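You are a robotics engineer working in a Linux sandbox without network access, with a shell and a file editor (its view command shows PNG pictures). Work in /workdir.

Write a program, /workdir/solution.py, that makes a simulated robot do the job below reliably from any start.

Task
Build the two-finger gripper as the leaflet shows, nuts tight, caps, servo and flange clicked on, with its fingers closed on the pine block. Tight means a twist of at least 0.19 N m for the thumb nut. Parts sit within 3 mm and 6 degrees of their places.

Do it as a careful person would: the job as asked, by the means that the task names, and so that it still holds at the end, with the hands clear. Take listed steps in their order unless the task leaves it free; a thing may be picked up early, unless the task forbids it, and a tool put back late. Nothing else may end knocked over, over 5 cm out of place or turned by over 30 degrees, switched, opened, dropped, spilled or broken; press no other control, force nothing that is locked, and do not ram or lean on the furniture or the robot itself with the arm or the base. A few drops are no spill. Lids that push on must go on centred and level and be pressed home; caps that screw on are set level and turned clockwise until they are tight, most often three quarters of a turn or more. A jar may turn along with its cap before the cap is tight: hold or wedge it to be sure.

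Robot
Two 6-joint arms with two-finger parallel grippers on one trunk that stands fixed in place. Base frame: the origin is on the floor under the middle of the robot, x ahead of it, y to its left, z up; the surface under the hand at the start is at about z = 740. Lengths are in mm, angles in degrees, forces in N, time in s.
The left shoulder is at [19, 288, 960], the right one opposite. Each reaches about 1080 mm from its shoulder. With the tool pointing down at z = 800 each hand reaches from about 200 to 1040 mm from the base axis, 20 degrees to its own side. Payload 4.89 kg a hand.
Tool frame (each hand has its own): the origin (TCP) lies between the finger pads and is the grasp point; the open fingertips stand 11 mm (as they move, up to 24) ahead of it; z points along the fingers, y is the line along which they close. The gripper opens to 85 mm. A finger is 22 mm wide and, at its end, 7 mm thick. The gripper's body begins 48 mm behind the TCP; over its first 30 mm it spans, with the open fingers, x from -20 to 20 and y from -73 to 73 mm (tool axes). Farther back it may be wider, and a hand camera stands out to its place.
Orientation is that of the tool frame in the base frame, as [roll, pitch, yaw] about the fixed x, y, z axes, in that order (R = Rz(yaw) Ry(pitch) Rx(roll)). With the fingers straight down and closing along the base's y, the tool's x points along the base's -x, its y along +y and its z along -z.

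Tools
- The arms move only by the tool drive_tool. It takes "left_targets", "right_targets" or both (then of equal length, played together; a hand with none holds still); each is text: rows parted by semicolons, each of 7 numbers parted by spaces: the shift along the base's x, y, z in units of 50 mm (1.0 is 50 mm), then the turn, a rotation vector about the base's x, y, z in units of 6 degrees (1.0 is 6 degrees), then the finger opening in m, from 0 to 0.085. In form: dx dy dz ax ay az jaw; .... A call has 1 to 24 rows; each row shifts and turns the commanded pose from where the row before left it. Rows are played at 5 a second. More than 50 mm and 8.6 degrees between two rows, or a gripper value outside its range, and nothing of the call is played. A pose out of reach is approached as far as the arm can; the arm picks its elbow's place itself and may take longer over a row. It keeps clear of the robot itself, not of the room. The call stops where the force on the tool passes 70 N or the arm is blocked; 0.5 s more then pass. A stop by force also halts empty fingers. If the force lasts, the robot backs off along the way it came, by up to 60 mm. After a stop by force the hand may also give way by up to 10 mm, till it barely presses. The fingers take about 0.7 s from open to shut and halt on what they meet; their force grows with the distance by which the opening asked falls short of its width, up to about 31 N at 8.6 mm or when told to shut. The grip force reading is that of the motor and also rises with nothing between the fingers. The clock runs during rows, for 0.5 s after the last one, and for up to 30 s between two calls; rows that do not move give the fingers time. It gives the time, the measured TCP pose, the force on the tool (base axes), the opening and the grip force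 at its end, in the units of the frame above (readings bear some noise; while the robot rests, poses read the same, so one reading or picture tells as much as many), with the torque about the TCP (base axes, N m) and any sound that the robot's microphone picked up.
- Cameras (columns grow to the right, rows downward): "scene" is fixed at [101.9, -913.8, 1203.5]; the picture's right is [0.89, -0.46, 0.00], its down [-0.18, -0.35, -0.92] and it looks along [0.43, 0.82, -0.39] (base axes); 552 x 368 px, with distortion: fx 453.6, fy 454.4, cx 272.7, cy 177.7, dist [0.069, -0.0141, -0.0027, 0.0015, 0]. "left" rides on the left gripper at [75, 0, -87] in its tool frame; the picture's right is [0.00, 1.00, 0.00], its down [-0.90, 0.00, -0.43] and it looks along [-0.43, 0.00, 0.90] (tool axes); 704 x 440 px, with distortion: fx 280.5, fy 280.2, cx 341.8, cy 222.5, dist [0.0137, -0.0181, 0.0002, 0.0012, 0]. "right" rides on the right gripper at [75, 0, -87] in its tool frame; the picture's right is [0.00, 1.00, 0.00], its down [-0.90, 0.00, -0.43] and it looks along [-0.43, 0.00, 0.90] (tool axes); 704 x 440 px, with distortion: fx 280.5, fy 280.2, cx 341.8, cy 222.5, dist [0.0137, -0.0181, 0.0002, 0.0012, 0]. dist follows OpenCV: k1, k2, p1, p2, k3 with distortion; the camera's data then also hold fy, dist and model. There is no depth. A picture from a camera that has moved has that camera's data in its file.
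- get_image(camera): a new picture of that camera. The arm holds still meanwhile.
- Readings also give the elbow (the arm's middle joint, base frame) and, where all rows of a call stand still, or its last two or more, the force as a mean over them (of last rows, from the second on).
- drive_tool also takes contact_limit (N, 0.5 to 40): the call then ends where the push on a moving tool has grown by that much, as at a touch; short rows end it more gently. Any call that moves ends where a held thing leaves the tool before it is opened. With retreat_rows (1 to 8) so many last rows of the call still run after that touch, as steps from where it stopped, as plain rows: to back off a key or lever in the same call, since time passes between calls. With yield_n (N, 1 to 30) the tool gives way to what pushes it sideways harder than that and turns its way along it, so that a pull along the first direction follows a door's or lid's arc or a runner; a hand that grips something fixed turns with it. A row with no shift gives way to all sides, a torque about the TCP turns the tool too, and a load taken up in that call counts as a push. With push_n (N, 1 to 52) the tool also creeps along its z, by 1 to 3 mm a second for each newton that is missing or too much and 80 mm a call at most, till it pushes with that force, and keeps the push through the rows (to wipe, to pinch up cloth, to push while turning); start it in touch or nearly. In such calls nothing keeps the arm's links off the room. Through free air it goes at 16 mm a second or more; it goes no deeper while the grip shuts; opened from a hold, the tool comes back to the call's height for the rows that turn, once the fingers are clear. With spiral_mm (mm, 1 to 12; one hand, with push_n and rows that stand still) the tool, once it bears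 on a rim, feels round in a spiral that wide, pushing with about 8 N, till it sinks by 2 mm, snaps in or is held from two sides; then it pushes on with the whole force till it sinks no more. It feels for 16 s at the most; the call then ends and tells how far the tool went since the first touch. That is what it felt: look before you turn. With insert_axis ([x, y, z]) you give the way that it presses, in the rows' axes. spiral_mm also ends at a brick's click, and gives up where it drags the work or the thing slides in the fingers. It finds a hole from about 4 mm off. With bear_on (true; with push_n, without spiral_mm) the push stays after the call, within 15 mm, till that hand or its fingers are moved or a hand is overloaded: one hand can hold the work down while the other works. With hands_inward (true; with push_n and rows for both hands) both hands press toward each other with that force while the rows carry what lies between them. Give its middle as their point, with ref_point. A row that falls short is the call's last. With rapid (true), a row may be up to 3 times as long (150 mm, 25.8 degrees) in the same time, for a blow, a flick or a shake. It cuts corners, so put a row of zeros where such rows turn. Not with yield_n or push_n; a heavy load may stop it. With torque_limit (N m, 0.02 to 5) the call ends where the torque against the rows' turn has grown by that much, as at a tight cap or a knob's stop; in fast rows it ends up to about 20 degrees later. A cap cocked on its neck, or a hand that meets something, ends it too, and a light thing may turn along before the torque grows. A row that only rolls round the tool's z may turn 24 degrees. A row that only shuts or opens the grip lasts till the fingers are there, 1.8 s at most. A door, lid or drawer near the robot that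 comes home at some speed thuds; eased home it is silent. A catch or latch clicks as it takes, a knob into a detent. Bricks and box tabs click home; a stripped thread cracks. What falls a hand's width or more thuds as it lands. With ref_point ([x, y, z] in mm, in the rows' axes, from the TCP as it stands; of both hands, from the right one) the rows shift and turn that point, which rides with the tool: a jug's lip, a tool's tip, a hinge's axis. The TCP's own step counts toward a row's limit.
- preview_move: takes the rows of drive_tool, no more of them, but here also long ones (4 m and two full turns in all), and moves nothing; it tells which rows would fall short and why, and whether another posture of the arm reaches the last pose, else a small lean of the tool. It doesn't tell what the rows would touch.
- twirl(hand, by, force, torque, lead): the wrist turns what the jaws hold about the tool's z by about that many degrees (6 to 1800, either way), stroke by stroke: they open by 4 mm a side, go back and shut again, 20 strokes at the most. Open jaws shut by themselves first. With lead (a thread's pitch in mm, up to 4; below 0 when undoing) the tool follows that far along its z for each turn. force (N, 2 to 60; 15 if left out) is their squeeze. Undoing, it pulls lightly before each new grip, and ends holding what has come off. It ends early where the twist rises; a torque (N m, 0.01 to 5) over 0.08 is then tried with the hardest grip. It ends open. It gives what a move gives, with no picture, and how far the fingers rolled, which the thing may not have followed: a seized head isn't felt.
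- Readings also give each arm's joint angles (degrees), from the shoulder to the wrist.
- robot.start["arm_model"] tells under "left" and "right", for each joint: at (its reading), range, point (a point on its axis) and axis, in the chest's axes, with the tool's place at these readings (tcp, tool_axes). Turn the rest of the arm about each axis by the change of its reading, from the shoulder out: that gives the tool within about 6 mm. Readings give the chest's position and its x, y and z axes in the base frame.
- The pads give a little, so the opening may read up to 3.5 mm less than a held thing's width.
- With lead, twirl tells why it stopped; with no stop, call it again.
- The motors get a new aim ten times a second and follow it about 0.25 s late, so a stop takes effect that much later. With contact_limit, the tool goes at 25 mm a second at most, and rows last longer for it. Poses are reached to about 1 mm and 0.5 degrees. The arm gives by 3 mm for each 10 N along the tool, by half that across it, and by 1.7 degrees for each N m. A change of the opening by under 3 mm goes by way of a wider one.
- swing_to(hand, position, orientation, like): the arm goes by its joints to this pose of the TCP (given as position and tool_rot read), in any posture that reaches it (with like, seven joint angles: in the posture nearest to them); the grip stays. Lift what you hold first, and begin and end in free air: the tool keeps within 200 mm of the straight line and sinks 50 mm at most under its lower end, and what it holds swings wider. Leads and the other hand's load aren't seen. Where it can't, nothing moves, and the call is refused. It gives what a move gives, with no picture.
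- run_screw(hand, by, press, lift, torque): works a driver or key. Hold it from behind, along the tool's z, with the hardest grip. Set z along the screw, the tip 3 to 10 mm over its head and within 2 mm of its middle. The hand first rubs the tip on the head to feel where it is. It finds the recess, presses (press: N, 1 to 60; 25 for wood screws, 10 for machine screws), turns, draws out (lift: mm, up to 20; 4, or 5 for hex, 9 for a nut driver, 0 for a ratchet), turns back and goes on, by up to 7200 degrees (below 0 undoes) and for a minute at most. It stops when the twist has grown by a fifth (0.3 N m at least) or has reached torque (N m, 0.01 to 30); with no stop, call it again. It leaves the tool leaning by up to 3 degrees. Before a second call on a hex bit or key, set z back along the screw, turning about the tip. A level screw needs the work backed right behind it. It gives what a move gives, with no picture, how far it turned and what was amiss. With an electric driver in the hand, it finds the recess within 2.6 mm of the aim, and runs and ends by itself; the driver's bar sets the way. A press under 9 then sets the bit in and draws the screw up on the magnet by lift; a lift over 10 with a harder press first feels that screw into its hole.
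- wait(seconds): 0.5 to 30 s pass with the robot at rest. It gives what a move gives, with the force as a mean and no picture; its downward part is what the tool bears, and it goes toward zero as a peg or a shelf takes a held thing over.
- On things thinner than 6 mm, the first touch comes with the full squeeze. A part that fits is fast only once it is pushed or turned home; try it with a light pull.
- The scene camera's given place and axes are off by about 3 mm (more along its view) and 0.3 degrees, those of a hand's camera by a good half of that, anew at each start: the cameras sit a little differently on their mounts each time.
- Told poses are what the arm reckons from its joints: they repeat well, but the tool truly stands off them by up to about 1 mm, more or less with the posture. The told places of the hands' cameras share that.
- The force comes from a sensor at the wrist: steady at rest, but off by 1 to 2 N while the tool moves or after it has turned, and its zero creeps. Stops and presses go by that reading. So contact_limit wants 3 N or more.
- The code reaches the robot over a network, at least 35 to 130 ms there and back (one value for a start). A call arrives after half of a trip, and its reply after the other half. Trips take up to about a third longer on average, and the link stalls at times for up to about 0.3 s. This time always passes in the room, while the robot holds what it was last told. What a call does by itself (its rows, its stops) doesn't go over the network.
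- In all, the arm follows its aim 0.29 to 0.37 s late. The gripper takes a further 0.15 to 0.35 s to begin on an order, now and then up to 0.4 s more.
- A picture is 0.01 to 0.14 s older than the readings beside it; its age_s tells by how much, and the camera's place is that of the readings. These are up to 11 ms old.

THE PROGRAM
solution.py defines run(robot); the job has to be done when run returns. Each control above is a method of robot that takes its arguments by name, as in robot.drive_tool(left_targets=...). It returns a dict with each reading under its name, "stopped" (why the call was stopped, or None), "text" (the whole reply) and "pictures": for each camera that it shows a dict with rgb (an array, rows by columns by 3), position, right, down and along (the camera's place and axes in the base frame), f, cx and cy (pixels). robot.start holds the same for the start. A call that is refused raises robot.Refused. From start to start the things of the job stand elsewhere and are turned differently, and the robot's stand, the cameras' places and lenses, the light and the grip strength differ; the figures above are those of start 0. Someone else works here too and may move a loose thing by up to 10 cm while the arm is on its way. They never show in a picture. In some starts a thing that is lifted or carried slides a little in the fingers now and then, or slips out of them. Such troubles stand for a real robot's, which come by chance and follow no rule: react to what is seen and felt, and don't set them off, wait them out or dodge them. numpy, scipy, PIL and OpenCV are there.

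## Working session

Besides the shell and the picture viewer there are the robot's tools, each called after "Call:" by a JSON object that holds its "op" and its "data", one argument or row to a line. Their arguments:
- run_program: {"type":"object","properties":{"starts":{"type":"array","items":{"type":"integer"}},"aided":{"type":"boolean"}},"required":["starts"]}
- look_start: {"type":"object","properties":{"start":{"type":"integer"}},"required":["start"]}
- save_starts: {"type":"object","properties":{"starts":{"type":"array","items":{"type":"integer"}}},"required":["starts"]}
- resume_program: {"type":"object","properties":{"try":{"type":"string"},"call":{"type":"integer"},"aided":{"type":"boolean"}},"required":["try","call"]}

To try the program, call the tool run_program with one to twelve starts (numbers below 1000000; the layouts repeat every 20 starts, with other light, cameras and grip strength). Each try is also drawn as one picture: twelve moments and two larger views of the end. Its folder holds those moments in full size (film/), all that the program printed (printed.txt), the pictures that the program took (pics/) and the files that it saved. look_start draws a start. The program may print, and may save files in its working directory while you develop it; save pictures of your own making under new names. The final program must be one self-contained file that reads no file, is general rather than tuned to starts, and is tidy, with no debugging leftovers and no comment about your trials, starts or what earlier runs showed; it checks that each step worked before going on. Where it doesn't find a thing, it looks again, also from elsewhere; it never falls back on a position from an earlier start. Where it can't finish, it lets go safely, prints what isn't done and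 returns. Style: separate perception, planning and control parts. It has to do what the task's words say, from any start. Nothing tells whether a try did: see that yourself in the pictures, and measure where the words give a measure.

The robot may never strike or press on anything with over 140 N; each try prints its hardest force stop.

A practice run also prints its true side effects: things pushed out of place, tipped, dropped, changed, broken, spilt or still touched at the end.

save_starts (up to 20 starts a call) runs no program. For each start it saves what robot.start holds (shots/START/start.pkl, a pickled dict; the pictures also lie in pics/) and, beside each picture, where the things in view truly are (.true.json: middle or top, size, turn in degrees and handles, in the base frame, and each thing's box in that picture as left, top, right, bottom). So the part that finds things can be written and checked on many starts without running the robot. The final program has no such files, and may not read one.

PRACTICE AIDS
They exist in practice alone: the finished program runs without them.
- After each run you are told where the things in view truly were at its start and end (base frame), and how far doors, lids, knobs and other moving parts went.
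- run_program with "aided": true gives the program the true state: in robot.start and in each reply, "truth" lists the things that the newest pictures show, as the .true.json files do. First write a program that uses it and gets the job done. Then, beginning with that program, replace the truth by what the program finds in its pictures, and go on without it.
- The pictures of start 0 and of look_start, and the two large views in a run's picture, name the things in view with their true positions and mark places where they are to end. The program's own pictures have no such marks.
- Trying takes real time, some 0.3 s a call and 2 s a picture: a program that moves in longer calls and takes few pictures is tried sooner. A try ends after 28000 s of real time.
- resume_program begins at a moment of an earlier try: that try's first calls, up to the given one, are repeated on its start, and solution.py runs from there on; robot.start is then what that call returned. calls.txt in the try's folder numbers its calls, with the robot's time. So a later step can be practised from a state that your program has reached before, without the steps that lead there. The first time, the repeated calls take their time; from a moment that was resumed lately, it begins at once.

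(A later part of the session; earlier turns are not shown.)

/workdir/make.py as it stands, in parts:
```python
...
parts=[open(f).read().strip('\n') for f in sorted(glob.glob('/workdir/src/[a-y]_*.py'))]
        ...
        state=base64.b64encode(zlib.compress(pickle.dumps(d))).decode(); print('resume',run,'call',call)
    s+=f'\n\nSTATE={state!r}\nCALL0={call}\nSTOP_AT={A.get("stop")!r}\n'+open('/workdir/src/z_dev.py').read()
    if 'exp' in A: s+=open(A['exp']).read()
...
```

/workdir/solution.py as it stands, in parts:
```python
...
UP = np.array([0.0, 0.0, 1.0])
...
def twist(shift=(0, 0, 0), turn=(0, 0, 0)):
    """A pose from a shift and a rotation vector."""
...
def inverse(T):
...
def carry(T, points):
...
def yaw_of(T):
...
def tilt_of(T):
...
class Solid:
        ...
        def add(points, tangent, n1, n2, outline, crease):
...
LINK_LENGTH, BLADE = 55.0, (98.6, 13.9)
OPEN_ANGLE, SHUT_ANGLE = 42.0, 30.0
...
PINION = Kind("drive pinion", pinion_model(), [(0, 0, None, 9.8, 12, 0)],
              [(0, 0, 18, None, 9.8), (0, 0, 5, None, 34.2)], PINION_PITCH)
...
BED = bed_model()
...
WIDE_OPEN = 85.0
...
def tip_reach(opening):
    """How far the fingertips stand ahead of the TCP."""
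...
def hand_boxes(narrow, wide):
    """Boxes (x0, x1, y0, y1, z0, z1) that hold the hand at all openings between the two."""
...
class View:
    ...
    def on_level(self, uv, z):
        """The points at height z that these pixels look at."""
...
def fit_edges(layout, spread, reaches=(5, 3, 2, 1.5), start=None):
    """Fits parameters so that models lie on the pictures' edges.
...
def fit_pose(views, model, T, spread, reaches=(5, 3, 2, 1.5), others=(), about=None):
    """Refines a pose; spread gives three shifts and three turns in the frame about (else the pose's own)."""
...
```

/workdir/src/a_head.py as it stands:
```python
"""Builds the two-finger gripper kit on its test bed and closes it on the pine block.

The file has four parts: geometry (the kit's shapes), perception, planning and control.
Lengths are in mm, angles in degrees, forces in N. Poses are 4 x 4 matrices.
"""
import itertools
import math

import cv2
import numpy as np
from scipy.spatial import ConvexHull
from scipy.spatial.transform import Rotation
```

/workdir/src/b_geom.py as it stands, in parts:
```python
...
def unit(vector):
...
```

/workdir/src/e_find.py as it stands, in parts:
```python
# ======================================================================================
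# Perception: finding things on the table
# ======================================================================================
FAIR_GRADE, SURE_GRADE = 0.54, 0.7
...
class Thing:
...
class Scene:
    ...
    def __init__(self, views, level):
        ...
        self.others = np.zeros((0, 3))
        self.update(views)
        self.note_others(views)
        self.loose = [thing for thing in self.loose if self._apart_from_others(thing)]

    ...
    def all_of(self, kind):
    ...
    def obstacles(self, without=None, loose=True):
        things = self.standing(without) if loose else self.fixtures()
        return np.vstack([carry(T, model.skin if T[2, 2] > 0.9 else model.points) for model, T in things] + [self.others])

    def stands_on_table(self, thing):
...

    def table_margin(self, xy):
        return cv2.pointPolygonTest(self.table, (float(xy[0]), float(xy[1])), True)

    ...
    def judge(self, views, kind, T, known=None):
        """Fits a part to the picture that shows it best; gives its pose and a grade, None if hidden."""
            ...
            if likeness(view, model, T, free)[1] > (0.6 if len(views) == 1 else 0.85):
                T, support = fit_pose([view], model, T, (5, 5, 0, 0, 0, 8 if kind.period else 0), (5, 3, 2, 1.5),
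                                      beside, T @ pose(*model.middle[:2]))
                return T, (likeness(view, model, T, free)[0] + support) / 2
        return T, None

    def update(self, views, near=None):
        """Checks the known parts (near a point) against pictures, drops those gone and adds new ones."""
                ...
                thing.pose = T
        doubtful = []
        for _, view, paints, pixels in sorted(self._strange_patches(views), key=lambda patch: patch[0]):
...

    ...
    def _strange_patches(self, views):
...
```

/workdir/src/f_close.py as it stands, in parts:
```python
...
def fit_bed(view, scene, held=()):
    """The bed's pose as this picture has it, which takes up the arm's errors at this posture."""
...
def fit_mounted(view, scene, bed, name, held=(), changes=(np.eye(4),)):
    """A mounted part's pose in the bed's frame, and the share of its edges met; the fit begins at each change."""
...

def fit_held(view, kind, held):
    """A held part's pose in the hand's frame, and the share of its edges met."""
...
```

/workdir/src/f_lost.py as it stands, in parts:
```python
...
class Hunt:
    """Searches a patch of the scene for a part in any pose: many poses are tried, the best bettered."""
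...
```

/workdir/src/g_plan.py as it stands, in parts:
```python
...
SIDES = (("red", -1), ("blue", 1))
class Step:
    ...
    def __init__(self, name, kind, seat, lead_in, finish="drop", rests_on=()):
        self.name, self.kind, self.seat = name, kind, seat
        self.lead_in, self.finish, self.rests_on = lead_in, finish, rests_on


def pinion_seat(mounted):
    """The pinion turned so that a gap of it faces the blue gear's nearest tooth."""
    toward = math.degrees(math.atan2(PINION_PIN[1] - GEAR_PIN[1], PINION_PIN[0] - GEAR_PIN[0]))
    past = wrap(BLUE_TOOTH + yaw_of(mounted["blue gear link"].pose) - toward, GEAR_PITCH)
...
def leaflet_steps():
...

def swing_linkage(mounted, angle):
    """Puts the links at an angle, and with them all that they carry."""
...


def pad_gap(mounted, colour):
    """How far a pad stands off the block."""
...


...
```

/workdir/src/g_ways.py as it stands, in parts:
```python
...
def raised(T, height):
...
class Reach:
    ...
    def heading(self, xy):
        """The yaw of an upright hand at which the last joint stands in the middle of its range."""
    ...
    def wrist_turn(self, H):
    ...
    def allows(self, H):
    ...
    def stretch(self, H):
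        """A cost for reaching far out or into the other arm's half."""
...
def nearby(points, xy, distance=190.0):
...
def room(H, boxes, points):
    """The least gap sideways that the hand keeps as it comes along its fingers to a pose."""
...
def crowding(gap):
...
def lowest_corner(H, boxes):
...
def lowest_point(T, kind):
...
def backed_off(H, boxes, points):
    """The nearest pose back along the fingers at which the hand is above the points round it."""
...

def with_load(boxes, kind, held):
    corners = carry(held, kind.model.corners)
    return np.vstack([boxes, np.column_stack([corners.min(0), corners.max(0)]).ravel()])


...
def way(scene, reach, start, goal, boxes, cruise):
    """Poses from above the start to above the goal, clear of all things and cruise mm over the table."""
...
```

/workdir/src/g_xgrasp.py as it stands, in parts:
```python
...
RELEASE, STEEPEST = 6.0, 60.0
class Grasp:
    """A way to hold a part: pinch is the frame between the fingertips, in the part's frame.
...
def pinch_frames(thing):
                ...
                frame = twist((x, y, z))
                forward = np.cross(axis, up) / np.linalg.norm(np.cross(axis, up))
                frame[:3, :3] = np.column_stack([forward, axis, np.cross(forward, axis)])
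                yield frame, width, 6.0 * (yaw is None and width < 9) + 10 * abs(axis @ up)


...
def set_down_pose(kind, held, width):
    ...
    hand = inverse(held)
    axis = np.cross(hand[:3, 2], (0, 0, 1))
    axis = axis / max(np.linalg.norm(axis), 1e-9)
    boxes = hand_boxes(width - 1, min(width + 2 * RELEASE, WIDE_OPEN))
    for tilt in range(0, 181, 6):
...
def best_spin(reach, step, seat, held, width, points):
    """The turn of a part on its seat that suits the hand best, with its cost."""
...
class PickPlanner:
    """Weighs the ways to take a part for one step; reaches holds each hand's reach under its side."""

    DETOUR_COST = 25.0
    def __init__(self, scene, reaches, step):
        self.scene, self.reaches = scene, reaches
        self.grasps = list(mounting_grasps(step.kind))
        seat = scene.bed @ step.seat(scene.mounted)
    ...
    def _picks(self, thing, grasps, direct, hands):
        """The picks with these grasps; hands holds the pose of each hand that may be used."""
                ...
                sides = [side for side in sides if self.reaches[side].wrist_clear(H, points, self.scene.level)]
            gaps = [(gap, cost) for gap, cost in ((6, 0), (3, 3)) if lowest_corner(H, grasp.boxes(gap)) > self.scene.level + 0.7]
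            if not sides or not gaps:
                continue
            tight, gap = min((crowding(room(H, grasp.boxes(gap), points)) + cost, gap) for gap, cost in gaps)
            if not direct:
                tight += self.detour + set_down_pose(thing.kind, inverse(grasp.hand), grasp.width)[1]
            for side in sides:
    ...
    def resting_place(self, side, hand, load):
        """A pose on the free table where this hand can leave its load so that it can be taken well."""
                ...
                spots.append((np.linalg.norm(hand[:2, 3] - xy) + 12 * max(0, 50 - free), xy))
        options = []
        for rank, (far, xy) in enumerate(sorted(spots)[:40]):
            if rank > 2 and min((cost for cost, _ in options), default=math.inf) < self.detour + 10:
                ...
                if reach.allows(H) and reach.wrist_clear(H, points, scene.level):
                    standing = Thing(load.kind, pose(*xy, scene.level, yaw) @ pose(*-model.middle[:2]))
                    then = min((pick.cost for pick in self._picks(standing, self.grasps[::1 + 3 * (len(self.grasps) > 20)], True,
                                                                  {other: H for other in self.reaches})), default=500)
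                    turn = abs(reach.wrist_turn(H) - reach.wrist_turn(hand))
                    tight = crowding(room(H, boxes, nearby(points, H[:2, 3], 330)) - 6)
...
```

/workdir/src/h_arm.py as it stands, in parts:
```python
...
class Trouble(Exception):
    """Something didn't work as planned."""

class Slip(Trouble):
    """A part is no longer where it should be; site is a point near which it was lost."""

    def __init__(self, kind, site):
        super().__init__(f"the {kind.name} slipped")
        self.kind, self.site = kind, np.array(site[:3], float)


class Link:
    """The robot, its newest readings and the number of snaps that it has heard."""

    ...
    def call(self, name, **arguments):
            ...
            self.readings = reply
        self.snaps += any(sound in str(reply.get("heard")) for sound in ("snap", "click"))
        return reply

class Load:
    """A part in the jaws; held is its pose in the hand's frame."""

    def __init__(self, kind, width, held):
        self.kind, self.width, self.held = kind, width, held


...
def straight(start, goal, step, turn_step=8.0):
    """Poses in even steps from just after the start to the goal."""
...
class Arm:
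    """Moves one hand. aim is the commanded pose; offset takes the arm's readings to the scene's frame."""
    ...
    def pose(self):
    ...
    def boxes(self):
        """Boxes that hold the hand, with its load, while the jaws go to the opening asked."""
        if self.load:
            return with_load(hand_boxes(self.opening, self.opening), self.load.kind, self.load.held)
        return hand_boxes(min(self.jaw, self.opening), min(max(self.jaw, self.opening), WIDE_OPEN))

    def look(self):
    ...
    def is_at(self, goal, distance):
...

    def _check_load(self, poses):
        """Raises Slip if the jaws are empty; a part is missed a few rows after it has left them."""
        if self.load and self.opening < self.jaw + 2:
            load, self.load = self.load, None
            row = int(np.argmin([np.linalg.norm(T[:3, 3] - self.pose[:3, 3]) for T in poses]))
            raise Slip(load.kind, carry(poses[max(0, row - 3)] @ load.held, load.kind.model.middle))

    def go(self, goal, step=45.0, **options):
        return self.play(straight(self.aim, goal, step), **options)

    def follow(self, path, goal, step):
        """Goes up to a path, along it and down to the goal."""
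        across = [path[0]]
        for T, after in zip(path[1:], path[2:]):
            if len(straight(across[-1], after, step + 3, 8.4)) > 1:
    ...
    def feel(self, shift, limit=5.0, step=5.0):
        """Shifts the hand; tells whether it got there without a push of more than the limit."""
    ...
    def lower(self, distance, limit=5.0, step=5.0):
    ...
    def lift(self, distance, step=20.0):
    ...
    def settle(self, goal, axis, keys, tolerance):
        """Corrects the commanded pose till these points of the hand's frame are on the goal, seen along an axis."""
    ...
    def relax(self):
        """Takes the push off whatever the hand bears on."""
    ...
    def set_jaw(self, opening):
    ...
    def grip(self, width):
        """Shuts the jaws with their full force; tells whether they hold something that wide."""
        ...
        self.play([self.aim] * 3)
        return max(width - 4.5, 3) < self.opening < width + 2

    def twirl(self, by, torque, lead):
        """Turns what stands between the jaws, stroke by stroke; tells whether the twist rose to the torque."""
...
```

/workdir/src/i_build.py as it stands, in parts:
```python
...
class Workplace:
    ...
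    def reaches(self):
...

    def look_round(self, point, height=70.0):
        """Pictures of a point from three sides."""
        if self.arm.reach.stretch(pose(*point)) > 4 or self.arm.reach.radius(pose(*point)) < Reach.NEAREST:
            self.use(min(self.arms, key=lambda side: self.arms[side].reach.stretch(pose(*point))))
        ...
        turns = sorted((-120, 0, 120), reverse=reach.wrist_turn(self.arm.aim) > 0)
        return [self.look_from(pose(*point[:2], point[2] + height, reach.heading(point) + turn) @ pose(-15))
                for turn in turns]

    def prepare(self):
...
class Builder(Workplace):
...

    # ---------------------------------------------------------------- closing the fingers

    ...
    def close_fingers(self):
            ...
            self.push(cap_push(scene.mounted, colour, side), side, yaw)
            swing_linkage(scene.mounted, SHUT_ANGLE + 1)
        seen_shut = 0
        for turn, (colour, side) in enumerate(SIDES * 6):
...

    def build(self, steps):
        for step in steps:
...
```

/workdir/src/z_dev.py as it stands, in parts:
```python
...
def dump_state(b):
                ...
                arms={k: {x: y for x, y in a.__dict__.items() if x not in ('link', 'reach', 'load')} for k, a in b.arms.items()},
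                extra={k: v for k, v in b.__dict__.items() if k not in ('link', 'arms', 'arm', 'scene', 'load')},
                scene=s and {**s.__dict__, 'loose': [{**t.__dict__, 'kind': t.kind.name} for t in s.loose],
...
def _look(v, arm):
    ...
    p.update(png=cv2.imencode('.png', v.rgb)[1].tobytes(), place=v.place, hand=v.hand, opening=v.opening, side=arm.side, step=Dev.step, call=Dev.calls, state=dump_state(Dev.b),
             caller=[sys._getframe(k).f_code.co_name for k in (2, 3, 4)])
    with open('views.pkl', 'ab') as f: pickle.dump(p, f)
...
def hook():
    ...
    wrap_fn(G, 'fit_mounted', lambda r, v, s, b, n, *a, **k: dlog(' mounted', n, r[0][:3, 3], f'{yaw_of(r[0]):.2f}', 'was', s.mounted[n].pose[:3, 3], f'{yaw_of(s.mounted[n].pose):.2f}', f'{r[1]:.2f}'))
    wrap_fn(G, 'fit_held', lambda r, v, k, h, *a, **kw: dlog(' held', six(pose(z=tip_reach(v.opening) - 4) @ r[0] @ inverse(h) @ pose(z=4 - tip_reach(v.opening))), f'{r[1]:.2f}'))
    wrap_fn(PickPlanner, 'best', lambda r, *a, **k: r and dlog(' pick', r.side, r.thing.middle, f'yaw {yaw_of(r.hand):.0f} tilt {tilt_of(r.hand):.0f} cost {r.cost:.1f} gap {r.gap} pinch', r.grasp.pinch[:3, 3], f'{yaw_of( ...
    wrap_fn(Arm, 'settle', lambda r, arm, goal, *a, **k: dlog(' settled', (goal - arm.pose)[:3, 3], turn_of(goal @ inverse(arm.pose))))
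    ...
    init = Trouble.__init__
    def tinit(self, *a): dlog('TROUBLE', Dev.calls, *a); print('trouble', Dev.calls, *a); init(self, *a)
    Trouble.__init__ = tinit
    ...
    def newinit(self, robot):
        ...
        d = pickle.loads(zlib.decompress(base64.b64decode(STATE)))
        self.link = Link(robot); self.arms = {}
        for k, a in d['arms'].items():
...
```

View /workdir/tmp/a.png

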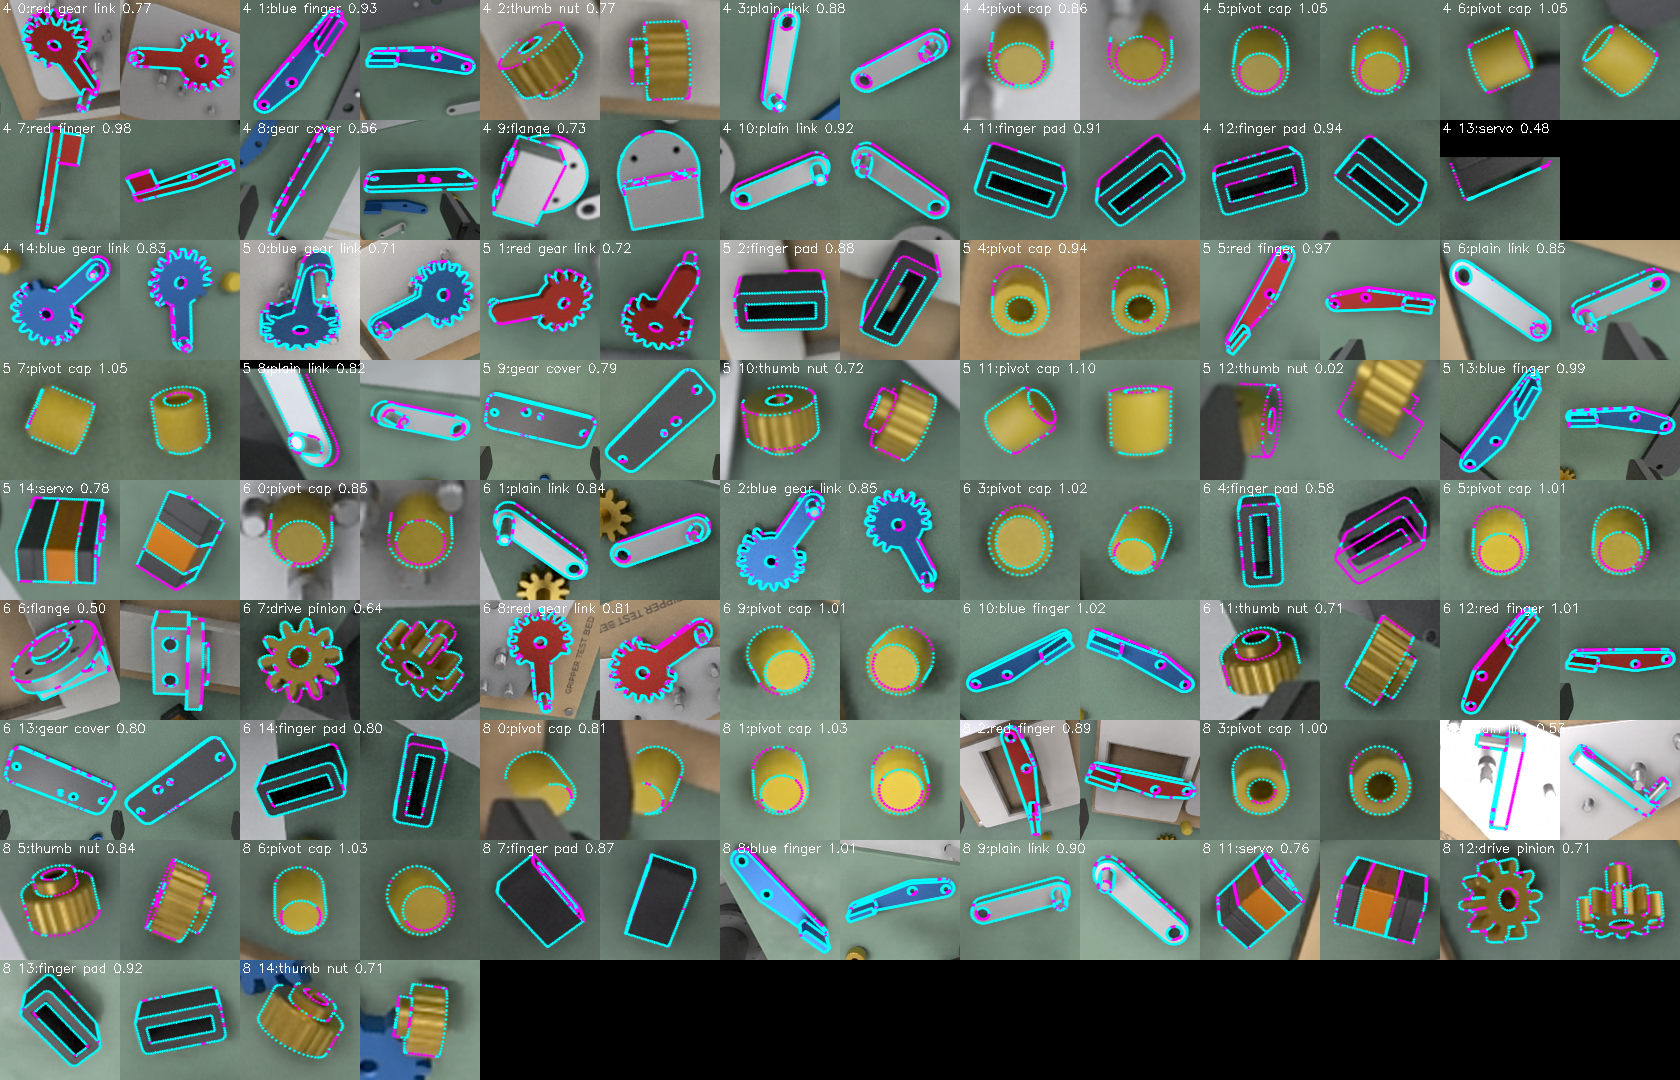

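```bash
cd /workdir; python - <<'E'
# ---- perception
p='/workdir/src/e_find.py'; s=open(p).read()
old=s[s.index('    def update(self, views, near=None):'):s.index('        doubtful = []')]
s=s.replace(old,'''    def add(self, thing):
        """Takes up a part that was found lying any way; one that is nearly upright on the table is so."""
        middle = thing.kind.model.middle
        if tilt_of(thing.pose) < 7 and abs(thing.middle[2] - self.level - middle[2]) < 1.8:
            thing.pose = pose(*thing.middle[:2], self.level, yaw_of(thing.pose)) @ pose(*-middle[:2])
        self.loose.append(thing)

    def recheck(self, views, near=None):
        """Fits the known parts (near a point) to pictures, and drops those that are gone."""
        for thing in list(self.loose):
            if near is not None and np.linalg.norm(thing.middle[:2] - near[:2]) > 130:
                continue
            T, grade = self.judge(views, thing.kind, thing.pose, thing)
            if grade is not None and grade < (FAIR_GRADE if self.stands_on_table(thing) else 0.7 * FAIR_GRADE):
                self.loose.remove(thing)
            elif grade is not None:
                thing.pose = T

    def strange_spots(self, view, kind):
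        """The places on the table where a picture shows this kind's paint and nothing is known to be."""
        return [view.on_level(pixels.mean(0), self.level + 10)[0]
                for _, _, paints, pixels in self._strange_patches([view]) if kind.model.paints[0] in paints]

    def discover(self, views):
        """Adds the upright parts that the pictures show and that weren't known."""
''')
s=s.replace("        self.update(views)\n","        self.discover(views)\n")
s=s.replace('''                T, support = fit_pose([view], model, T, (5, 5, 0, 0, 0, 8 if kind.period else 0), (5, 3, 2, 1.5),
                                      beside, T @ pose(*model.middle[:2]))
''','''                spread = (5, 5, 0, 0, 0, 8 if kind.period or tilt_of(T) > 20 else 0)
                T, support = fit_pose([view], model, T, spread, others=beside, about=pose(*middle))
''')
s=s.replace('''        return np.vstack([carry(T, model.skin if T[2, 2] > 0.9 else model.points) for model, T in things] + [self.others])''',
'''        skins = [carry(T, model.skin if T[2, 2] > 0.99 else model.points) for model, T in things]
        return np.vstack([*skins, self.others])''')
open(p,'w').write(s)

p='/workdir/src/f_close.py'; s=open(p).read()
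s=s[:s.index('def fit_held')]+'''def fit_swing(view, bed, mounted_at, names, angles):
    """The angle at which these parts, which swing together, go best with a picture.

    mounted_at(angle) gives all mounted parts. The fit begins at each angle; the first is the likeliest.
    """
    camera = inverse(view.place) @ bed

    def layout(x):
        placed = {name: (thing.kind.model, camera @ thing.pose) for name, thing in mounted_at(x[0]).items()}
        return [(view, *placed[name], [(BED, camera)] + [item for other, item in placed.items() if other != name])
                for name in names]

    fits = [fit_edges(layout, [300], (5, 3, 1.5), [angle]) for angle in angles]
    return max(fits, key=lambda fit: fit[1] + 0.03 * (fit is fits[0]))[0][0]


def fit_held(view, kind, held, spread=(1, 0.3, 0.3, 0.2, 0.7), change=np.eye(4)):
    """A held part's pose in the hand's frame, and the share of its edges met; the fit begins at the change."""
    pinch = view.hand @ pose(z=4 - tip_reach(view.opening))
    spin = 0 if not kind.period else 3 if kind is PINION else 0.4
    T = pinch @ change @ inverse(pinch) @ view.hand @ held
    T, support = fit_pose([view], kind.model, T, (*spread, spin), about=pinch)
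    return inverse(view.hand) @ T, support


def follow_held(view, kind, held):
    """The same for a part that was seen in the jaws before, and may since have slid down or pivoted."""
    still = fit_held(view, kind, held)
    moves = carry(still[0], kind.model.corners) - carry(held, kind.model.corners)
    if np.abs(moves).max() < 0.7 and still[1] > 0.45:
        return still
    changes = [twist((0, 0, -slide), (0, pivot, 0)) for slide in (0, 3, 6) for pivot in (0, 4, -4, 10, -10)]
    fits = [fit_held(view, kind, held, (0.1, 0.3, 3, 0.2, 2), change) for change in changes]
    return max(fits, key=lambda fit: fit[1] - 0.004 * tilt_of(fit[0] @ inverse(held)))
'''
open(p,'w').write(s)

# ---- planning
p='/workdir/src/g_plan.py'; s=open(p).read()
s=s.replace('''        self.lead_in, self.finish, self.rests_on = lead_in, finish, rests_on
''','''        self.lead_in, self.finish, self.rests_on = lead_in, finish, rests_on

    def is_seated(self, T, mounted):
        bores = self.kind.model.bores
        return tilt_of(T) < 4 and np.linalg.norm(carry(T, bores) - carry(self.seat(mounted), bores), axis=1).max() < 2.2
''')
old=s[s.index('def swing_linkage'):s.index('def pad_gap')]
s=s.replace(old,'''def swung(mounted, links, yaw):
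    """The mounted parts as they stand when these links are at a yaw."""
    moved = dict(mounted)
    for name in links:
        moved[name] = Thing(mounted[name].kind, pose(*mounted[name].pose[:3, 3], yaw))
    for step in leaflet_steps():
        if step.name in carried_by(mounted, links):
            moved[step.name] = Thing(step.kind, step.seat(moved))
    return moved


def carried_by(mounted, links):
    """The finger on these links, and its caps and pad, as far as they are mounted."""
    colour = links[0].split()[0]
    return [name for name in mounted if colour in name.split() and "link" not in name]


def swinging_links(mounted, colour):
    """The mounted links of one side, in groups that swing as one."""
    links = [name for name in (f"{colour} gear link", f"{colour} plain link") if name in mounted]
    return [links] if f"{colour} finger" in mounted else [[name] for name in links]


def link_out_of_line(mounted, slack):
    """A link that has been knocked round, and the yaw that it should have; None if there is none."""
    for colour, side in SIDES:
        for name, *_ in swinging_links(mounted, colour):
            yaw, limit = side * OPEN_ANGLE, 4
            if "plain" in name:
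                yaw, limit = yaw_of(mounted[f"{colour} gear link"].pose), 1.4
            if abs(yaw_of(mounted[name].pose) - yaw) > limit + slack:
                return name, yaw
    return None


''')
open(p,'w').write(s)

p='/workdir/src/g_ways.py'; s=open(p).read()
s=s.replace('''def with_load(boxes, kind, held):
    corners = carry(held, kind.model.corners)
    return np.vstack([boxes, np.column_stack([corners.min(0), corners.max(0)]).ravel()])
''','''def with_load(boxes, kind, held, sag):
    corners = carry(held, kind.model.corners)
    return np.vstack([boxes, np.column_stack([corners.min(0) - sag * UP, corners.max(0)]).ravel()])
''')
open(p,'w').write(s)

p='/workdir/src/g_xgrasp.py'; s=open(p).read()
s=s.replace('''    axis = np.cross(hand[:3, 2], (0, 0, 1))
    axis = axis / max(np.linalg.norm(axis), 1e-9)
''','''    axis = unit(np.cross(hand[:3, 2], UP))
''')
s=s.replace('''                forward = np.cross(axis, up) / np.linalg.norm(np.cross(axis, up))
''','''                forward = unit(np.cross(axis, up))
''')
s=s.replace('''        self.scene, self.reaches = scene, reaches
        self.grasps''','''        self.scene, self.reaches, self.failed = scene, reaches, []
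        self.grasps''')
s=s.replace('''    """Weighs the ways to take a part for one step; reaches holds each hand's reach under its side."""
''','''    """Weighs the ways to take a part for one step.

    reaches holds each hand's reach under its side, failed the hand's poses in which a grip came to nothing.
    """
''')
s=s.replace('''            gaps = [(gap, cost) for gap, cost in ((6, 0), (3, 3)) if lowest_corner(H, grasp.boxes(gap)) > self.scene.level + 0.7]
''','''            gaps = [(gap, cost) for gap, cost in ((6, 0), (3, 3), (1.8, 12))
                    if lowest_corner(H, grasp.boxes(gap)) > self.scene.level + 0.7]
''')
s=s.replace('''            if not direct:
                tight +=''','''            tight += 20 * sum(np.linalg.norm((H - T)[:3, 3]) < 6 and abs(H[:3, 1] @ T[:3, 1]) > 0.93
                              for T in self.failed)
            if not direct:
                tight +=''')
s=s.replace('''                    standing = Thing(load.kind, pose(*xy, scene.level, yaw) @ pose(*-model.middle[:2]))
                    then = min((pick.cost for pick in self._picks(standing, self.grasps[::1 + 3 * (len(self.grasps) > 20)], True,
                                                                  {other: H for other in self.reaches})), default=500)
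''','''                    standing = Thing(load.kind, pose(*xy, scene.level, yaw) @ pose(*-model.middle[:2]))
                    picks = self._picks(standing, some_grasps, True, dict.fromkeys(self.reaches, H))
                    then = min((pick.cost for pick in picks), default=500)
''')
s=s.replace('''        options = []
        for rank, (far''','''        options, some_grasps = [], self.grasps[::4] if len(self.grasps) > 20 else self.grasps
        for rank, (far''')
s+='''

def pin_grip(scene, reaches, link, yaw):
    """The side, the width and the hand's poses with which a link is swung by its pin or cap to a yaw."""
    T = scene.mounted[link].pose
    width = 16 if f"rear {link.split()[0]} cap" in scene.mounted else 8
    axis = carry(scene.bed @ T, (LINK_LENGTH, 0, 0))
    points = nearby(scene.obstacles(), axis, 200)
    points = points[np.linalg.norm(points[:, :2] - axis[:2], axis=1) > width / 2 + 1.5]
    options = []
    for (side, reach), turn in itertools.product(reaches.items(), range(0, 360, 15)):
        grasp = Grasp(pose(LINK_LENGTH, 0, 23, turn), width, 0)
        path = [scene.bed @ pose(*T[:3, 3], angle) @ grasp.hand for angle in np.linspace(yaw_of(T), yaw, 10)]
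        if reach.allows(path[0]) and reach.allows(path[-1]):
            tight = sum(crowding(room(H, grasp.boxes(4), points)) for H in (path[0], path[-1]))
            options.append((tight + reach.stretch(path[0]) + abs(reach.wrist_turn(path[0])) / 60, side, path))
    _, side, path = min(options, key=lambda option: option[0])
    return side, width, path
'''
open(p,'w').write(s)

# ---- arm
p='/workdir/src/h_arm.py'; s=open(p).read()
s=s.replace('''class Slip(Trouble):
    """A part is no longer where it should be; site is a point near which it was lost."""

    def __init__(self, kind, site):
        super().__init__(f"the {kind.name} slipped")
        self.kind, self.site = kind, np.array(site[:3], float)
''','''class Lost(Trouble):
    """It is no longer known how a part lies; site is a point near which it should be."""

    def __init__(self, kind, site, what):
        super().__init__(f"the {kind.name} {what}")
        self.kind, self.site = kind, np.array(site[:3], float)
''')
s=s.replace('''"""The robot, its newest readings and the number of snaps that it has heard."""''','''"""The robot, its newest readings, and the count of parts that it has heard snap on."""''')
s=s.replace('''        self.snaps += any(sound in str(reply.get("heard")) for sound in ("snap", "click"))
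''','''        heard = str(reply.get("heard"))
        self.snaps += heard.count("snap") + heard.count("click") - heard.count("pop")
''')
s=s.replace('''    """A part in the jaws; held is its pose in the hand's frame."""

    def __init__(self, kind, width, held):
        self.kind, self.width, self.held = kind, width, held
''','''    """A part in the jaws; held is its pose in the hand's frame, sag how much lower it may hang."""

    def __init__(self, kind, width, held):
        self.kind, self.width, self.held, self.sag = kind, width, held, 0.0

    def shifted(self):
        self.sag = 25.0
        return Trouble(f"the {self.kind.name} has shifted in the jaws")
''')
s=s.replace('''self.load.kind, self.load.held)
        return hand_boxes(min''','''self.load.kind, self.load.held, self.load.sag)
        return hand_boxes(min''')
old=s[s.index('    def _check_load'):s.index('    def go(')]
s=s.replace(old,'''    def _check_load(self, poses):
        """Checks the opening against the load's width; a part is missed a few rows after it has left the jaws."""
        load = self.load
        if load and self.opening < self.jaw + 2:
            self.load = None
            row = int(np.argmin([np.linalg.norm(T[:3, 3] - self.pose[:3, 3]) for T in poses]))
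            raise Lost(load.kind, carry(poses[max(0, row - 3)] @ load.held, load.kind.model.middle), "has slipped")
        if load and not load.sag and not self._spans(load.width):
            raise load.shifted()

    def _spans(self, width):
        return max(width - 4.5, 3) < self.opening < width + 2

''')
s=s.replace("        return max(width - 4.5, 3) < self.opening < width + 2\n\n    def twirl","        return self._spans(width)\n\n    def twirl")
open(p,'w').write(s)

s=open('/workdir/src/i_build.py').read()
work=s[:s.index('# ======================================================================================\n# Control: the job')]
closing=s[s.index('    # ---------------------------------------------------------------- closing the fingers'):s.index('    def build(self, steps):')]
work=work.replace('''    def look_round(self, point, height=70.0):
        """Pictures of a point from three sides."""
''','''    def look_round(self, point):
        """Pictures of a point from above and from three sides, set right by the bed where they show it."""
        point = np.append(point[:2], self.scene.level + 120)
        views = [self.look_down(min(max(point[0] + 10, 380), 780), point[1], 200)]
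''').replace('''        return [self.look_from(pose(*point[:2], point[2] + height, reach.heading(point) + turn) @ pose(-15))
                for turn in turns]
''','''        views += [self.look_from(pose(*point, reach.heading(point) + turn) @ pose(-15)) for turn in turns]
        if np.linalg.norm(point[:2] - carry(self.scene.bed, BED.middle)[:2]) < BED.radius:
            for view in views:
                bed, support = fit_bed(view, self.scene)
                if support > 0.4:
                    view.place = self.scene.bed @ inverse(bed) @ view.place
        return views
''')
open('/workdir/src/i_work.py','w').write(work)
open('/workdir/tmp/closing.txt','w').write(closing)
E
mv src/i_build.py tmp/i_build_old.py
cat > src/j_handle.py <<'E'
# ======================================================================================
# Control: finding, taking and leaving parts
# ======================================================================================

class Handler(Workplace):
    """Handles loose parts; lost lists those that have to be looked for."""

    def __init__(self, robot):
        super().__init__(robot)
        self.lost = []

    def likely_spots(self, kind, site):
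        """Where to look for a part: at the site, wherever its paint shows on the table, and on the bed."""
        if site is not None:
            yield site
        side, seen = self.arm.reach.side, []
        for sign, (x, y) in itertools.product((side, -side), self.SURVEY_SPOTS):
            view = self.look_down(x, sign * y, self.SURVEY_HEIGHT - 40)
            self.scene.recheck([view])
            for spot in self.scene.strange_spots(view, kind):
                if all(np.linalg.norm(spot - other) > 70 for other in seen):
                    seen.append(spot)
                    yield spot
        yield from carry(self.scene.bed, [(40, 0, 0), (160, 0, 0), (-80, 0, 0)])

    def hunt(self, kind, spot):
        views = self.look_round(spot)
        self.scene.recheck(views, spot)
        return Hunt(self.scene, views, kind, spot).best()

    def find(self, kind, site):
        """Finds a part, however it lies, and adds it to the scene; tells whether it could."""
        best, found = Hunt.FAIR, None
        for spot in self.likely_spots(kind, site):
            grade, thing = self.hunt(kind, spot)
            if grade > 0.7 * Hunt.FAIR and np.linalg.norm(thing.middle[:2] - spot[:2]) > 50:
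                grade, thing = self.hunt(kind, thing.middle)
            if grade > best:
                best, found = grade, thing
            if best > (Hunt.FAIR + 0.05 if spot is site else Hunt.SURE):
                break
        if found:
            self.scene.add(found)
        return found is not None

    def approach(self, kind, planner):
        """Brings an open hand over a part of this kind, seen just now; one that has fallen goes first."""
        scene, site = self.scene, None
        for _ in range(5):
            if not (scene.all_of(kind) or self.find(kind, site)):
                raise DeadEnd(f"no {kind.name} was found")
            fallen = [thing for thing in scene.all_of(kind) if not scene.stands_on_table(thing)]
            pick = planner.best(fallen or scene.all_of(kind), {side: arm.aim for side, arm in self.arms.items()})
            if pick is None:
                raise DeadEnd(f"no hand can take the {kind.name} as it lies")
            arm, site = self.use(pick.side), pick.thing.middle
            view = self.look_from(pick.hand @ pose(z=55))
            scene.recheck([view], site)
            if fallen and pick.thing not in scene.loose:
                raise Lost(kind, site, "has moved")
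            scene.discover([view])
            if pick.thing in scene.loose:
                closer = planner.best([pick.thing], {arm.side: arm.aim})
                if closer is not None and closer.cost < pick.cost + 20:
                    return closer
        raise Trouble(f"the {kind.name} wasn't seen from close by")

    def grip_at(self, goal, width, gap):
        """Comes along the fingers to a pose and shuts them; tells whether they hold something that wide."""
        arm, axis = self.arm, goal[:3, 2]
        opening = arm.jaw = min(width + 2 * gap, WIDE_OPEN)
        back = backed_off(goal, hand_boxes(width - 1, opening), self.scene.obstacles())
        self.travel(back)
        arm.settle(back, axis, [(0, 0, -20)], 0.8 if gap > 4 else 0.6)
        arm.feel(axis * ((goal - arm.pose)[:3, 3] @ axis))
        if arm.is_at(goal, 3) and arm.grip(width):
            return True
        arm.set_jaw(opening)
        arm.go(back, 20)
        return False

    def take(self, pick, planner):
        arm, scene, grasp, thing = self.arm, self.scene, pick.grasp, pick.thing
        gripped = self.grip_at(pick.hand, grasp.width, pick.gap)
        scene.loose.remove(thing)
        if gripped:
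            held = fit_held(arm.look(), thing.kind, grasp.held(arm.pose, thing.pose))[0]
            arm.load = Load(thing.kind, grasp.width, held)
            if arm.feel((0, 0, 14 if scene.stands_on_table(thing) else 30), 14, 7):
                return
            arm.lower(arm.pose[2, 3] - pick.hand[2, 3])
            self.let_go()
        planner.failed.append(pick.hand)
        raise Lost(thing.kind, thing.middle, "couldn't be taken")

    def let_go(self):
        """Opens the jaws and draws the hand back; gives the place of the part."""
        arm, load = self.arm, self.arm.load
        arm.relax()
        T = arm.pose @ load.held
        arm.set_jaw(max(load.width, arm.opening) + RELEASE)
        self.draw_back(carry(T, load.kind.model.points))
        return carry(T, load.kind.model.middle)

    def draw_back(self, points=()):
        arm = self.arm
        arm.go(backed_off(arm.aim, arm.boxes, np.vstack([self.scene.obstacles(), *points])), 20)

    def put_down(self, planner):
        """Leaves the held part on a free spot of the table, as upright as the hand allows."""
        arm, load = self.arm, self.arm.load
        T = planner.resting_place(arm.side, arm.aim, load)
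        if T is None:
            raise DeadEnd(f"there is no place to put the {load.kind.name}")
        self.travel(raised(T @ inverse(load.held), 14 + load.sag))
        arm.lower(load.sag + (16 if lowest_point(T, load.kind) < self.scene.level + 0.5 else 14), 4, 3)
        self.lost.append(Lost(load.kind, self.let_go(), "was put down"))

    def clear_up(self, planner):
        """Empties the hand and finds all that is lost."""
        if self.arm.load:
            self.put_down(planner)
        elif self.lost:
            self.draw_back()
        while self.lost:
            self.find(self.lost[0].kind, self.lost[0].site)
            del self.lost[0]
E
cat > src/k_build.py <<'E'
# ======================================================================================
# Control: the job
# ======================================================================================

class Builder(Handler):
    TRIES = 14
    SEATED, ENGAGED = 1.5, 4.5
    NUT_LEAD, NUT_TORQUE = 1.25, 0.3

    # ---------------------------------------------------------------- mounting a part

    def line_up(self, step, spin):
        """Looks at the held part and the bed; gives the hand's pose that seats the part."""
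        arm, scene, load = self.arm, self.scene, self.arm.load
        view = arm.look()
        held, support = follow_held(view, load.kind, load.held)
        if support < 0.33 or tilt_of(held) > 8:
            raise load.shifted()
        load.held = held
        in_hand = [(load.kind.model, view.hand @ held)]
        bed = fit_bed(view, scene, in_hand)[0]
        for name in step.rests_on:
            scene.mounted[name].pose = fit_mounted(view, scene, bed, name, in_hand)[0]
        return bed @ step.seat(scene.mounted) @ pose(yaw=spin) @ inverse(held)

    def insert(self, step, goal):
        """Lowers the held part onto its seat, or a nut onto its thread; tells whether it got there."""
        arm, snaps = self.arm, self.link.snaps

        def gap():
            return arm.pose[2, 3] - goal[2, 3]

        def home(within):
            return self.link.snaps > snaps if step.finish == "click" else gap() < within

        above = raised(goal, step.lead_in + 3)
        arm.go(above)
        arm.settle(above, UP, carry(arm.load.held, step.kind.model.bores), 0.45)
        arm.lower(gap() + 4, 7, 2)
        for force in {"drop": (15,), "click": (15, 28), "screw": ()}[step.finish]:
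            if not home(self.SEATED):
                arm.lower(max(gap(), 0) + 0.4 * force, force, 1.5)
                arm.relax()
        return home(step.lead_in + 1 if step.finish == "screw" else self.ENGAGED)

    def is_tight(self, width):
        """Tries the nut between the open jaws with the full grip."""
        arm = self.arm
        if arm.reach.wrist_turn(arm.pose) < -120:
            arm.go(arm.aim @ pose(yaw=45))
        tight = arm.grip(width) and not arm.play(straight(arm.aim, arm.aim @ pose(yaw=-20), 1, 1),
                                                 torque_limit=self.NUT_TORQUE)
        arm.set_jaw(width + RELEASE)
        return tight

    def screw_down(self, step):
        """Turns the nut till it is tight; tells whether it ran down the thread first, else undoes it."""
        arm, width = self.arm, self.arm.load.width
        arm.relax()
        start, tight = arm.pose[2, 3], False
        for _ in range(6):
            if arm.twirl(1800, self.NUT_TORQUE, self.NUT_LEAD):
                tight = self.is_tight(width)
            if tight:
                break
            if start - arm.pose[2, 3] > step.lead_in:
                arm.lift(start - arm.pose[2, 3] - step.lead_in + 2)
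        cocked = tight and start - arm.pose[2, 3] < step.lead_in / 2
        if cocked:
            arm.twirl(-1800, 2 * self.NUT_TORQUE, -self.NUT_LEAD)
            arm.set_jaw(width + RELEASE)
        self.draw_back()
        return tight and not cocked

    def mount(self, step):
        arm, scene, load, snaps = self.arm, self.scene, self.arm.load, self.link.snaps
        seat = scene.bed @ step.seat(scene.mounted)
        spin = best_spin(arm.reach, step, seat, load.held, load.width, nearby(scene.obstacles(), seat[:2, 3], 260))[1]
        goal = seat @ pose(yaw=spin) @ inverse(load.held)
        self.travel(raised(goal, step.lead_in + 20))
        for _ in range(2):
            arm.go(raised(goal, step.lead_in + 8), 5, contact_limit=12)
            goal = self.line_up(step, spin)
            if self.insert(step, goal):
                break
        else:
            arm.go(raised(goal, step.lead_in + 20), 5, contact_limit=20)
            raise Trouble(f"the {step.name} doesn't go home")
        part = Thing(step.kind, step.seat(scene.mounted) @ pose(yaw=spin))
        if step.finish == "screw":
            holds = self.screw_down(step)
        else:
            self.let_go()
            holds = step.finish == "drop" or self.link.snaps > snaps
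        scene.mounted[step.name] = part
        view = self.look_from(raised(goal, 55))
        part.pose, support = fit_mounted(view, scene, fit_bed(view, scene)[0], step.name)
        if not holds or step.finish == "drop" and support < 0.42:
            del scene.mounted[step.name]
            raise Lost(step.kind, carry(seat, step.kind.model.middle), "doesn't sit right")

    # ---------------------------------------------------------------- putting things right

    def look_at_links(self):
        scene = self.scene
        for colour, side in SIDES:
            if not swinging_links(scene.mounted, colour):
                continue
            over = scene.bed @ pose(50, side * 65, 110)
            _, hand, goal = min(((reach.stretch(H) + abs(reach.wrist_turn(H)) / 60, hand, H)
                                 for hand, reach in self.reaches.items() for yaw in (-135, -90, -45)
                                 for H in [over @ pose(yaw=side * yaw) @ pose(20)] if reach.allows(H)),
                                key=lambda option: option[0])
            self.use(hand)
            view = self.look_from(goal)
            bed = fit_bed(view, scene)[0]
            for links in swinging_links(scene.mounted, colour):
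                mounted_at = functools.partial(swung, scene.mounted, links)
                angles = [yaw_of(scene.mounted[links[0]].pose), *range(0, side * 91, side * 5)]
                scene.mounted = mounted_at(fit_swing(view, bed, mounted_at, links + carried_by(scene.mounted, links), angles))

    def straighten_links(self):
        """Swings links that were knocked round back by their pins."""
        for attempt in range(8):
            self.look_at_links()
            wrong = link_out_of_line(self.scene.mounted, 0.15 * attempt)
            if wrong is None:
                return
            side, width, path = pin_grip(self.scene, self.reaches, *wrong)
            arm = self.use(side)
            if self.grip_at(path[0], width, 4):
                if arm.play(path[1:], contact_limit=12):
                    arm.settle(path[-1], UP, [(0, 0, -20)], 0.5)
                arm.set_jaw(width + RELEASE)
                self.draw_back()
        raise Trouble("the links can't be brought into line")

    def lies_in_place(self, step):
        """Counts a part that needs no fastening as mounted if it has come to lie on its seat."""
        scene = self.scene
        for thing in scene.all_of(step.kind) if step.finish == "drop" else ():
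            T = inverse(scene.bed) @ thing.pose
            if step.is_seated(T, scene.mounted):
                scene.loose.remove(thing)
                scene.mounted[step.name] = Thing(step.kind, pose(*T[:2, 3], step.seat(scene.mounted)[2, 3], yaw_of(T)))
                return True
        return False

    def do(self, step):
        """Mounts one part, and puts right whatever goes wrong on the way."""
        scene, planner = self.scene, PickPlanner(self.scene, self.reaches, step)
        disturbed, last = False, None
        for _ in range(self.TRIES):
            try:
                self.clear_up(planner)
                done = step.name in scene.mounted or self.lies_in_place(step)
                if disturbed and not any(map(scene.is_over_bed, scene.loose)):
                    self.straighten_links()
                    disturbed = False
                if done:
                    return
                pick = self.approach(step.kind, planner)
                self.take(pick, planner)
                if pick.direct:
                    self.mount(step)
                    return
            except DeadEnd:
                raise
            except Trouble as trouble:
                disturbed, last = True, trouble
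                self.lost += [trouble] * isinstance(trouble, Lost)
        raise DeadEnd(last or f"the {step.name} can't be taken so that it can be mounted")

E
cat tmp/closing.txt >> src/k_build.py
cat >> src/k_build.py <<'E'
    # ---------------------------------------------------------------- the whole

    def build(self, steps):
        for step in steps:
            self.do(step)

    def withdraw(self):
        """Leaves what the hand still holds on the table and takes both hands clear."""
        if self.arm.load:
            step = next(step for step in leaflet_steps() if step.kind is self.arm.load.kind)
            self.put_down(PickPlanner(self.scene, self.reaches, step))
        for arm in self.arms.values():
            self.park(arm)


def twice(action):
    try:
        action()
    except Trouble:
        action()


def run(robot):
    builder = Builder(robot)
    try:
        twice(builder.prepare)
        builder.build(leaflet_steps())
        twice(builder.close_fingers)
    except Trouble as trouble:
        mounted = builder.scene.mounted if builder.scene else {}
        left = [f"mounting the {step.name}" for step in leaflet_steps() if step.name not in mounted]
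        print(f"Stopped: {trouble}. Not done: {', '.join(left + ['closing the fingers'])}.")
    try:
        if builder.scene:
            twice(builder.withdraw)
    except Trouble as trouble:
        print(f"The hands aren't clear: {trouble}.")
E
python - <<'E'
p='/workdir/src/k_build.py'; s=open(p).read()
s=s.replace('''            swing_linkage(scene.mounted, SHUT_ANGLE + 1)
''','''            for other, sense in SIDES:
                scene.mounted = swung(scene.mounted, *swinging_links(scene.mounted, other), sense * (SHUT_ANGLE + 1))
''')
open(p,'w').write(s)
p='/workdir/src/h_arm.py'; s=open(p).read()
s=s.replace('''class Lost(Trouble):''','''class DeadEnd(Trouble):
    """A trouble that another try wouldn't mend."""


class Lost(Trouble):''')
open(p,'w').write(s)
p='/workdir/src/a_head.py'; s=open(p).read()
s=s.replace('import itertools','import functools\nimport itertools'); open(p,'w').write(s)
p='/workdir/src/e_find.py'; s=open(p).read()
s=s.replace('''    def table_margin(self, xy):''','''    def is_over_bed(self, thing):
        xy = carry(inverse(self.bed) @ thing.pose, thing.kind.model.corners)[:, :2]
        return bool(((xy > BED.low[:2]) & (xy < BED.high[:2])).all(1).any())

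    def table_margin(self, xy):''')
open(p,'w').write(s)
p='/workdir/src/z_dev.py'; s=open(p).read()
s=s.replace("if k not in ('link', 'arms', 'arm', 'scene', 'load')}","if k not in ('link', 'arms', 'arm', 'scene', 'load', 'lost')}")
s=s.replace("self.link = Link(robot); self.arms = {}","self.link = Link(robot); self.arms = {}; self.lost = []")
s=s.replace("""    wrap_fn(G, 'fit_held', lambda r, v, k, h, *a, **kw: dlog(' held', six(pose(z=tip_reach(v.opening) - 4) @ r[0] @ inverse(h) @ pose(z=4 - tip_reach(v.opening))), f'{r[1]:.2f}'))
""","""    show_held = lambda tag, r, v, h: dlog(tag, six(pose(z=tip_reach(v.opening) - 4) @ r[0] @ inverse(h) @ pose(z=4 - tip_reach(v.opening))), f'{r[1]:.2f}')
    wrap_fn(G, 'fit_held', lambda r, v, k, h, *a, **kw: a or show_held(' held', r, v, h))
    wrap_fn(G, 'follow_held', lambda r, v, k, h: show_held(' followed', r, v, h))
    wrap_fn(G, 'fit_swing', lambda r, v, b, m, n, a: dlog(' swing', n[0], len(n), f'{a[0]:.1f} -> {r:.1f}'))
    wrap_fn(Hunt, 'best', lambda r, h: dlog(' hunt', h.kind.name, 'site', h.site, '->', r[1].middle, 'bed', carry(inverse(Dev.b.scene.bed), r[1].middle), f'tilt {tilt_of(r[1].pose):.0f} low {lowest_point(r[1].pose, h.kind) - h.level:.1f} grade {r[0]:.2f}'))
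    wrap_fn(PickPlanner, 'resting_place', lambda r, *a: dlog(' rest', None if r is None else (r[:3, 3], round(tilt_of(r)))))
""")
s=s.replace("def tinit(self, *a): dlog('TROUBLE', Dev.calls, *a); print('trouble', Dev.calls, *a); init(self, *a)","def tinit(self, *a): dlog('TROUBLE', Dev.calls, *a); init(self, *a)")
s=s.replace("for k in (2, 3, 4)])","for k in (2, 3, 4, 5)])")
open(p,'w').write(s)
E
cat > exp3.py <<'E'

def EXPERIMENT(robot):
    rng = np.random.default_rng(int(abs(robot.start['right_position'][0] * 10 + robot.start['left_position'][1] * 1000)) % 99991 + SEED)
    orig = Arm.play; done = set()
    def play(self, poses, **o):
        b = Dev.b; load = self.load
        if load and not o and len(poses) > 4 and Dev.step not in done and sys._getframe(3).f_code.co_name == 'mount':
            done.add(Dev.step)
            ks = [k for k, T in enumerate(poses[:-1]) if (abs(carry(inverse(b.scene.bed) @ T @ load.held, load.kind.model.middle)[:2] - (40, 0)) < (190, 88)).all()]
            if ks and rng.random() < CHANCE:
                k = max(1, int(rng.choice(ks)) - 2); jaw = self.jaw
                dlog('DROP', Dev.step, carry(inverse(b.scene.bed) @ poses[min(k + 2, len(poses) - 1)] @ load.held, load.kind.model.middle))
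                orig(self, poses[:k]); self.load = None; self.jaw = min(85, load.width + 7)
                orig(self, poses[k:k + 2]); orig(self, [self.aim] * 2); orig(self, [raised(self.aim, 6)]); self.jaw = jaw; orig(self, [self.aim] * 4); self.load = load
                self._check_load(poses[:k + 5])
                return False
        return orig(self, poses, **o)
    Arm.play = play
    plain_run(robot)
SEED, CHANCE = 0, 0.4
E
python make.py exp=exp3.py; python -m pyflakes solution.py 2>/dev/null | head; awk 'length>120{print FILENAME": "FNR}' src/[a-y]*.py
```

```text
2518 lines
src/k_build.py: 120
```

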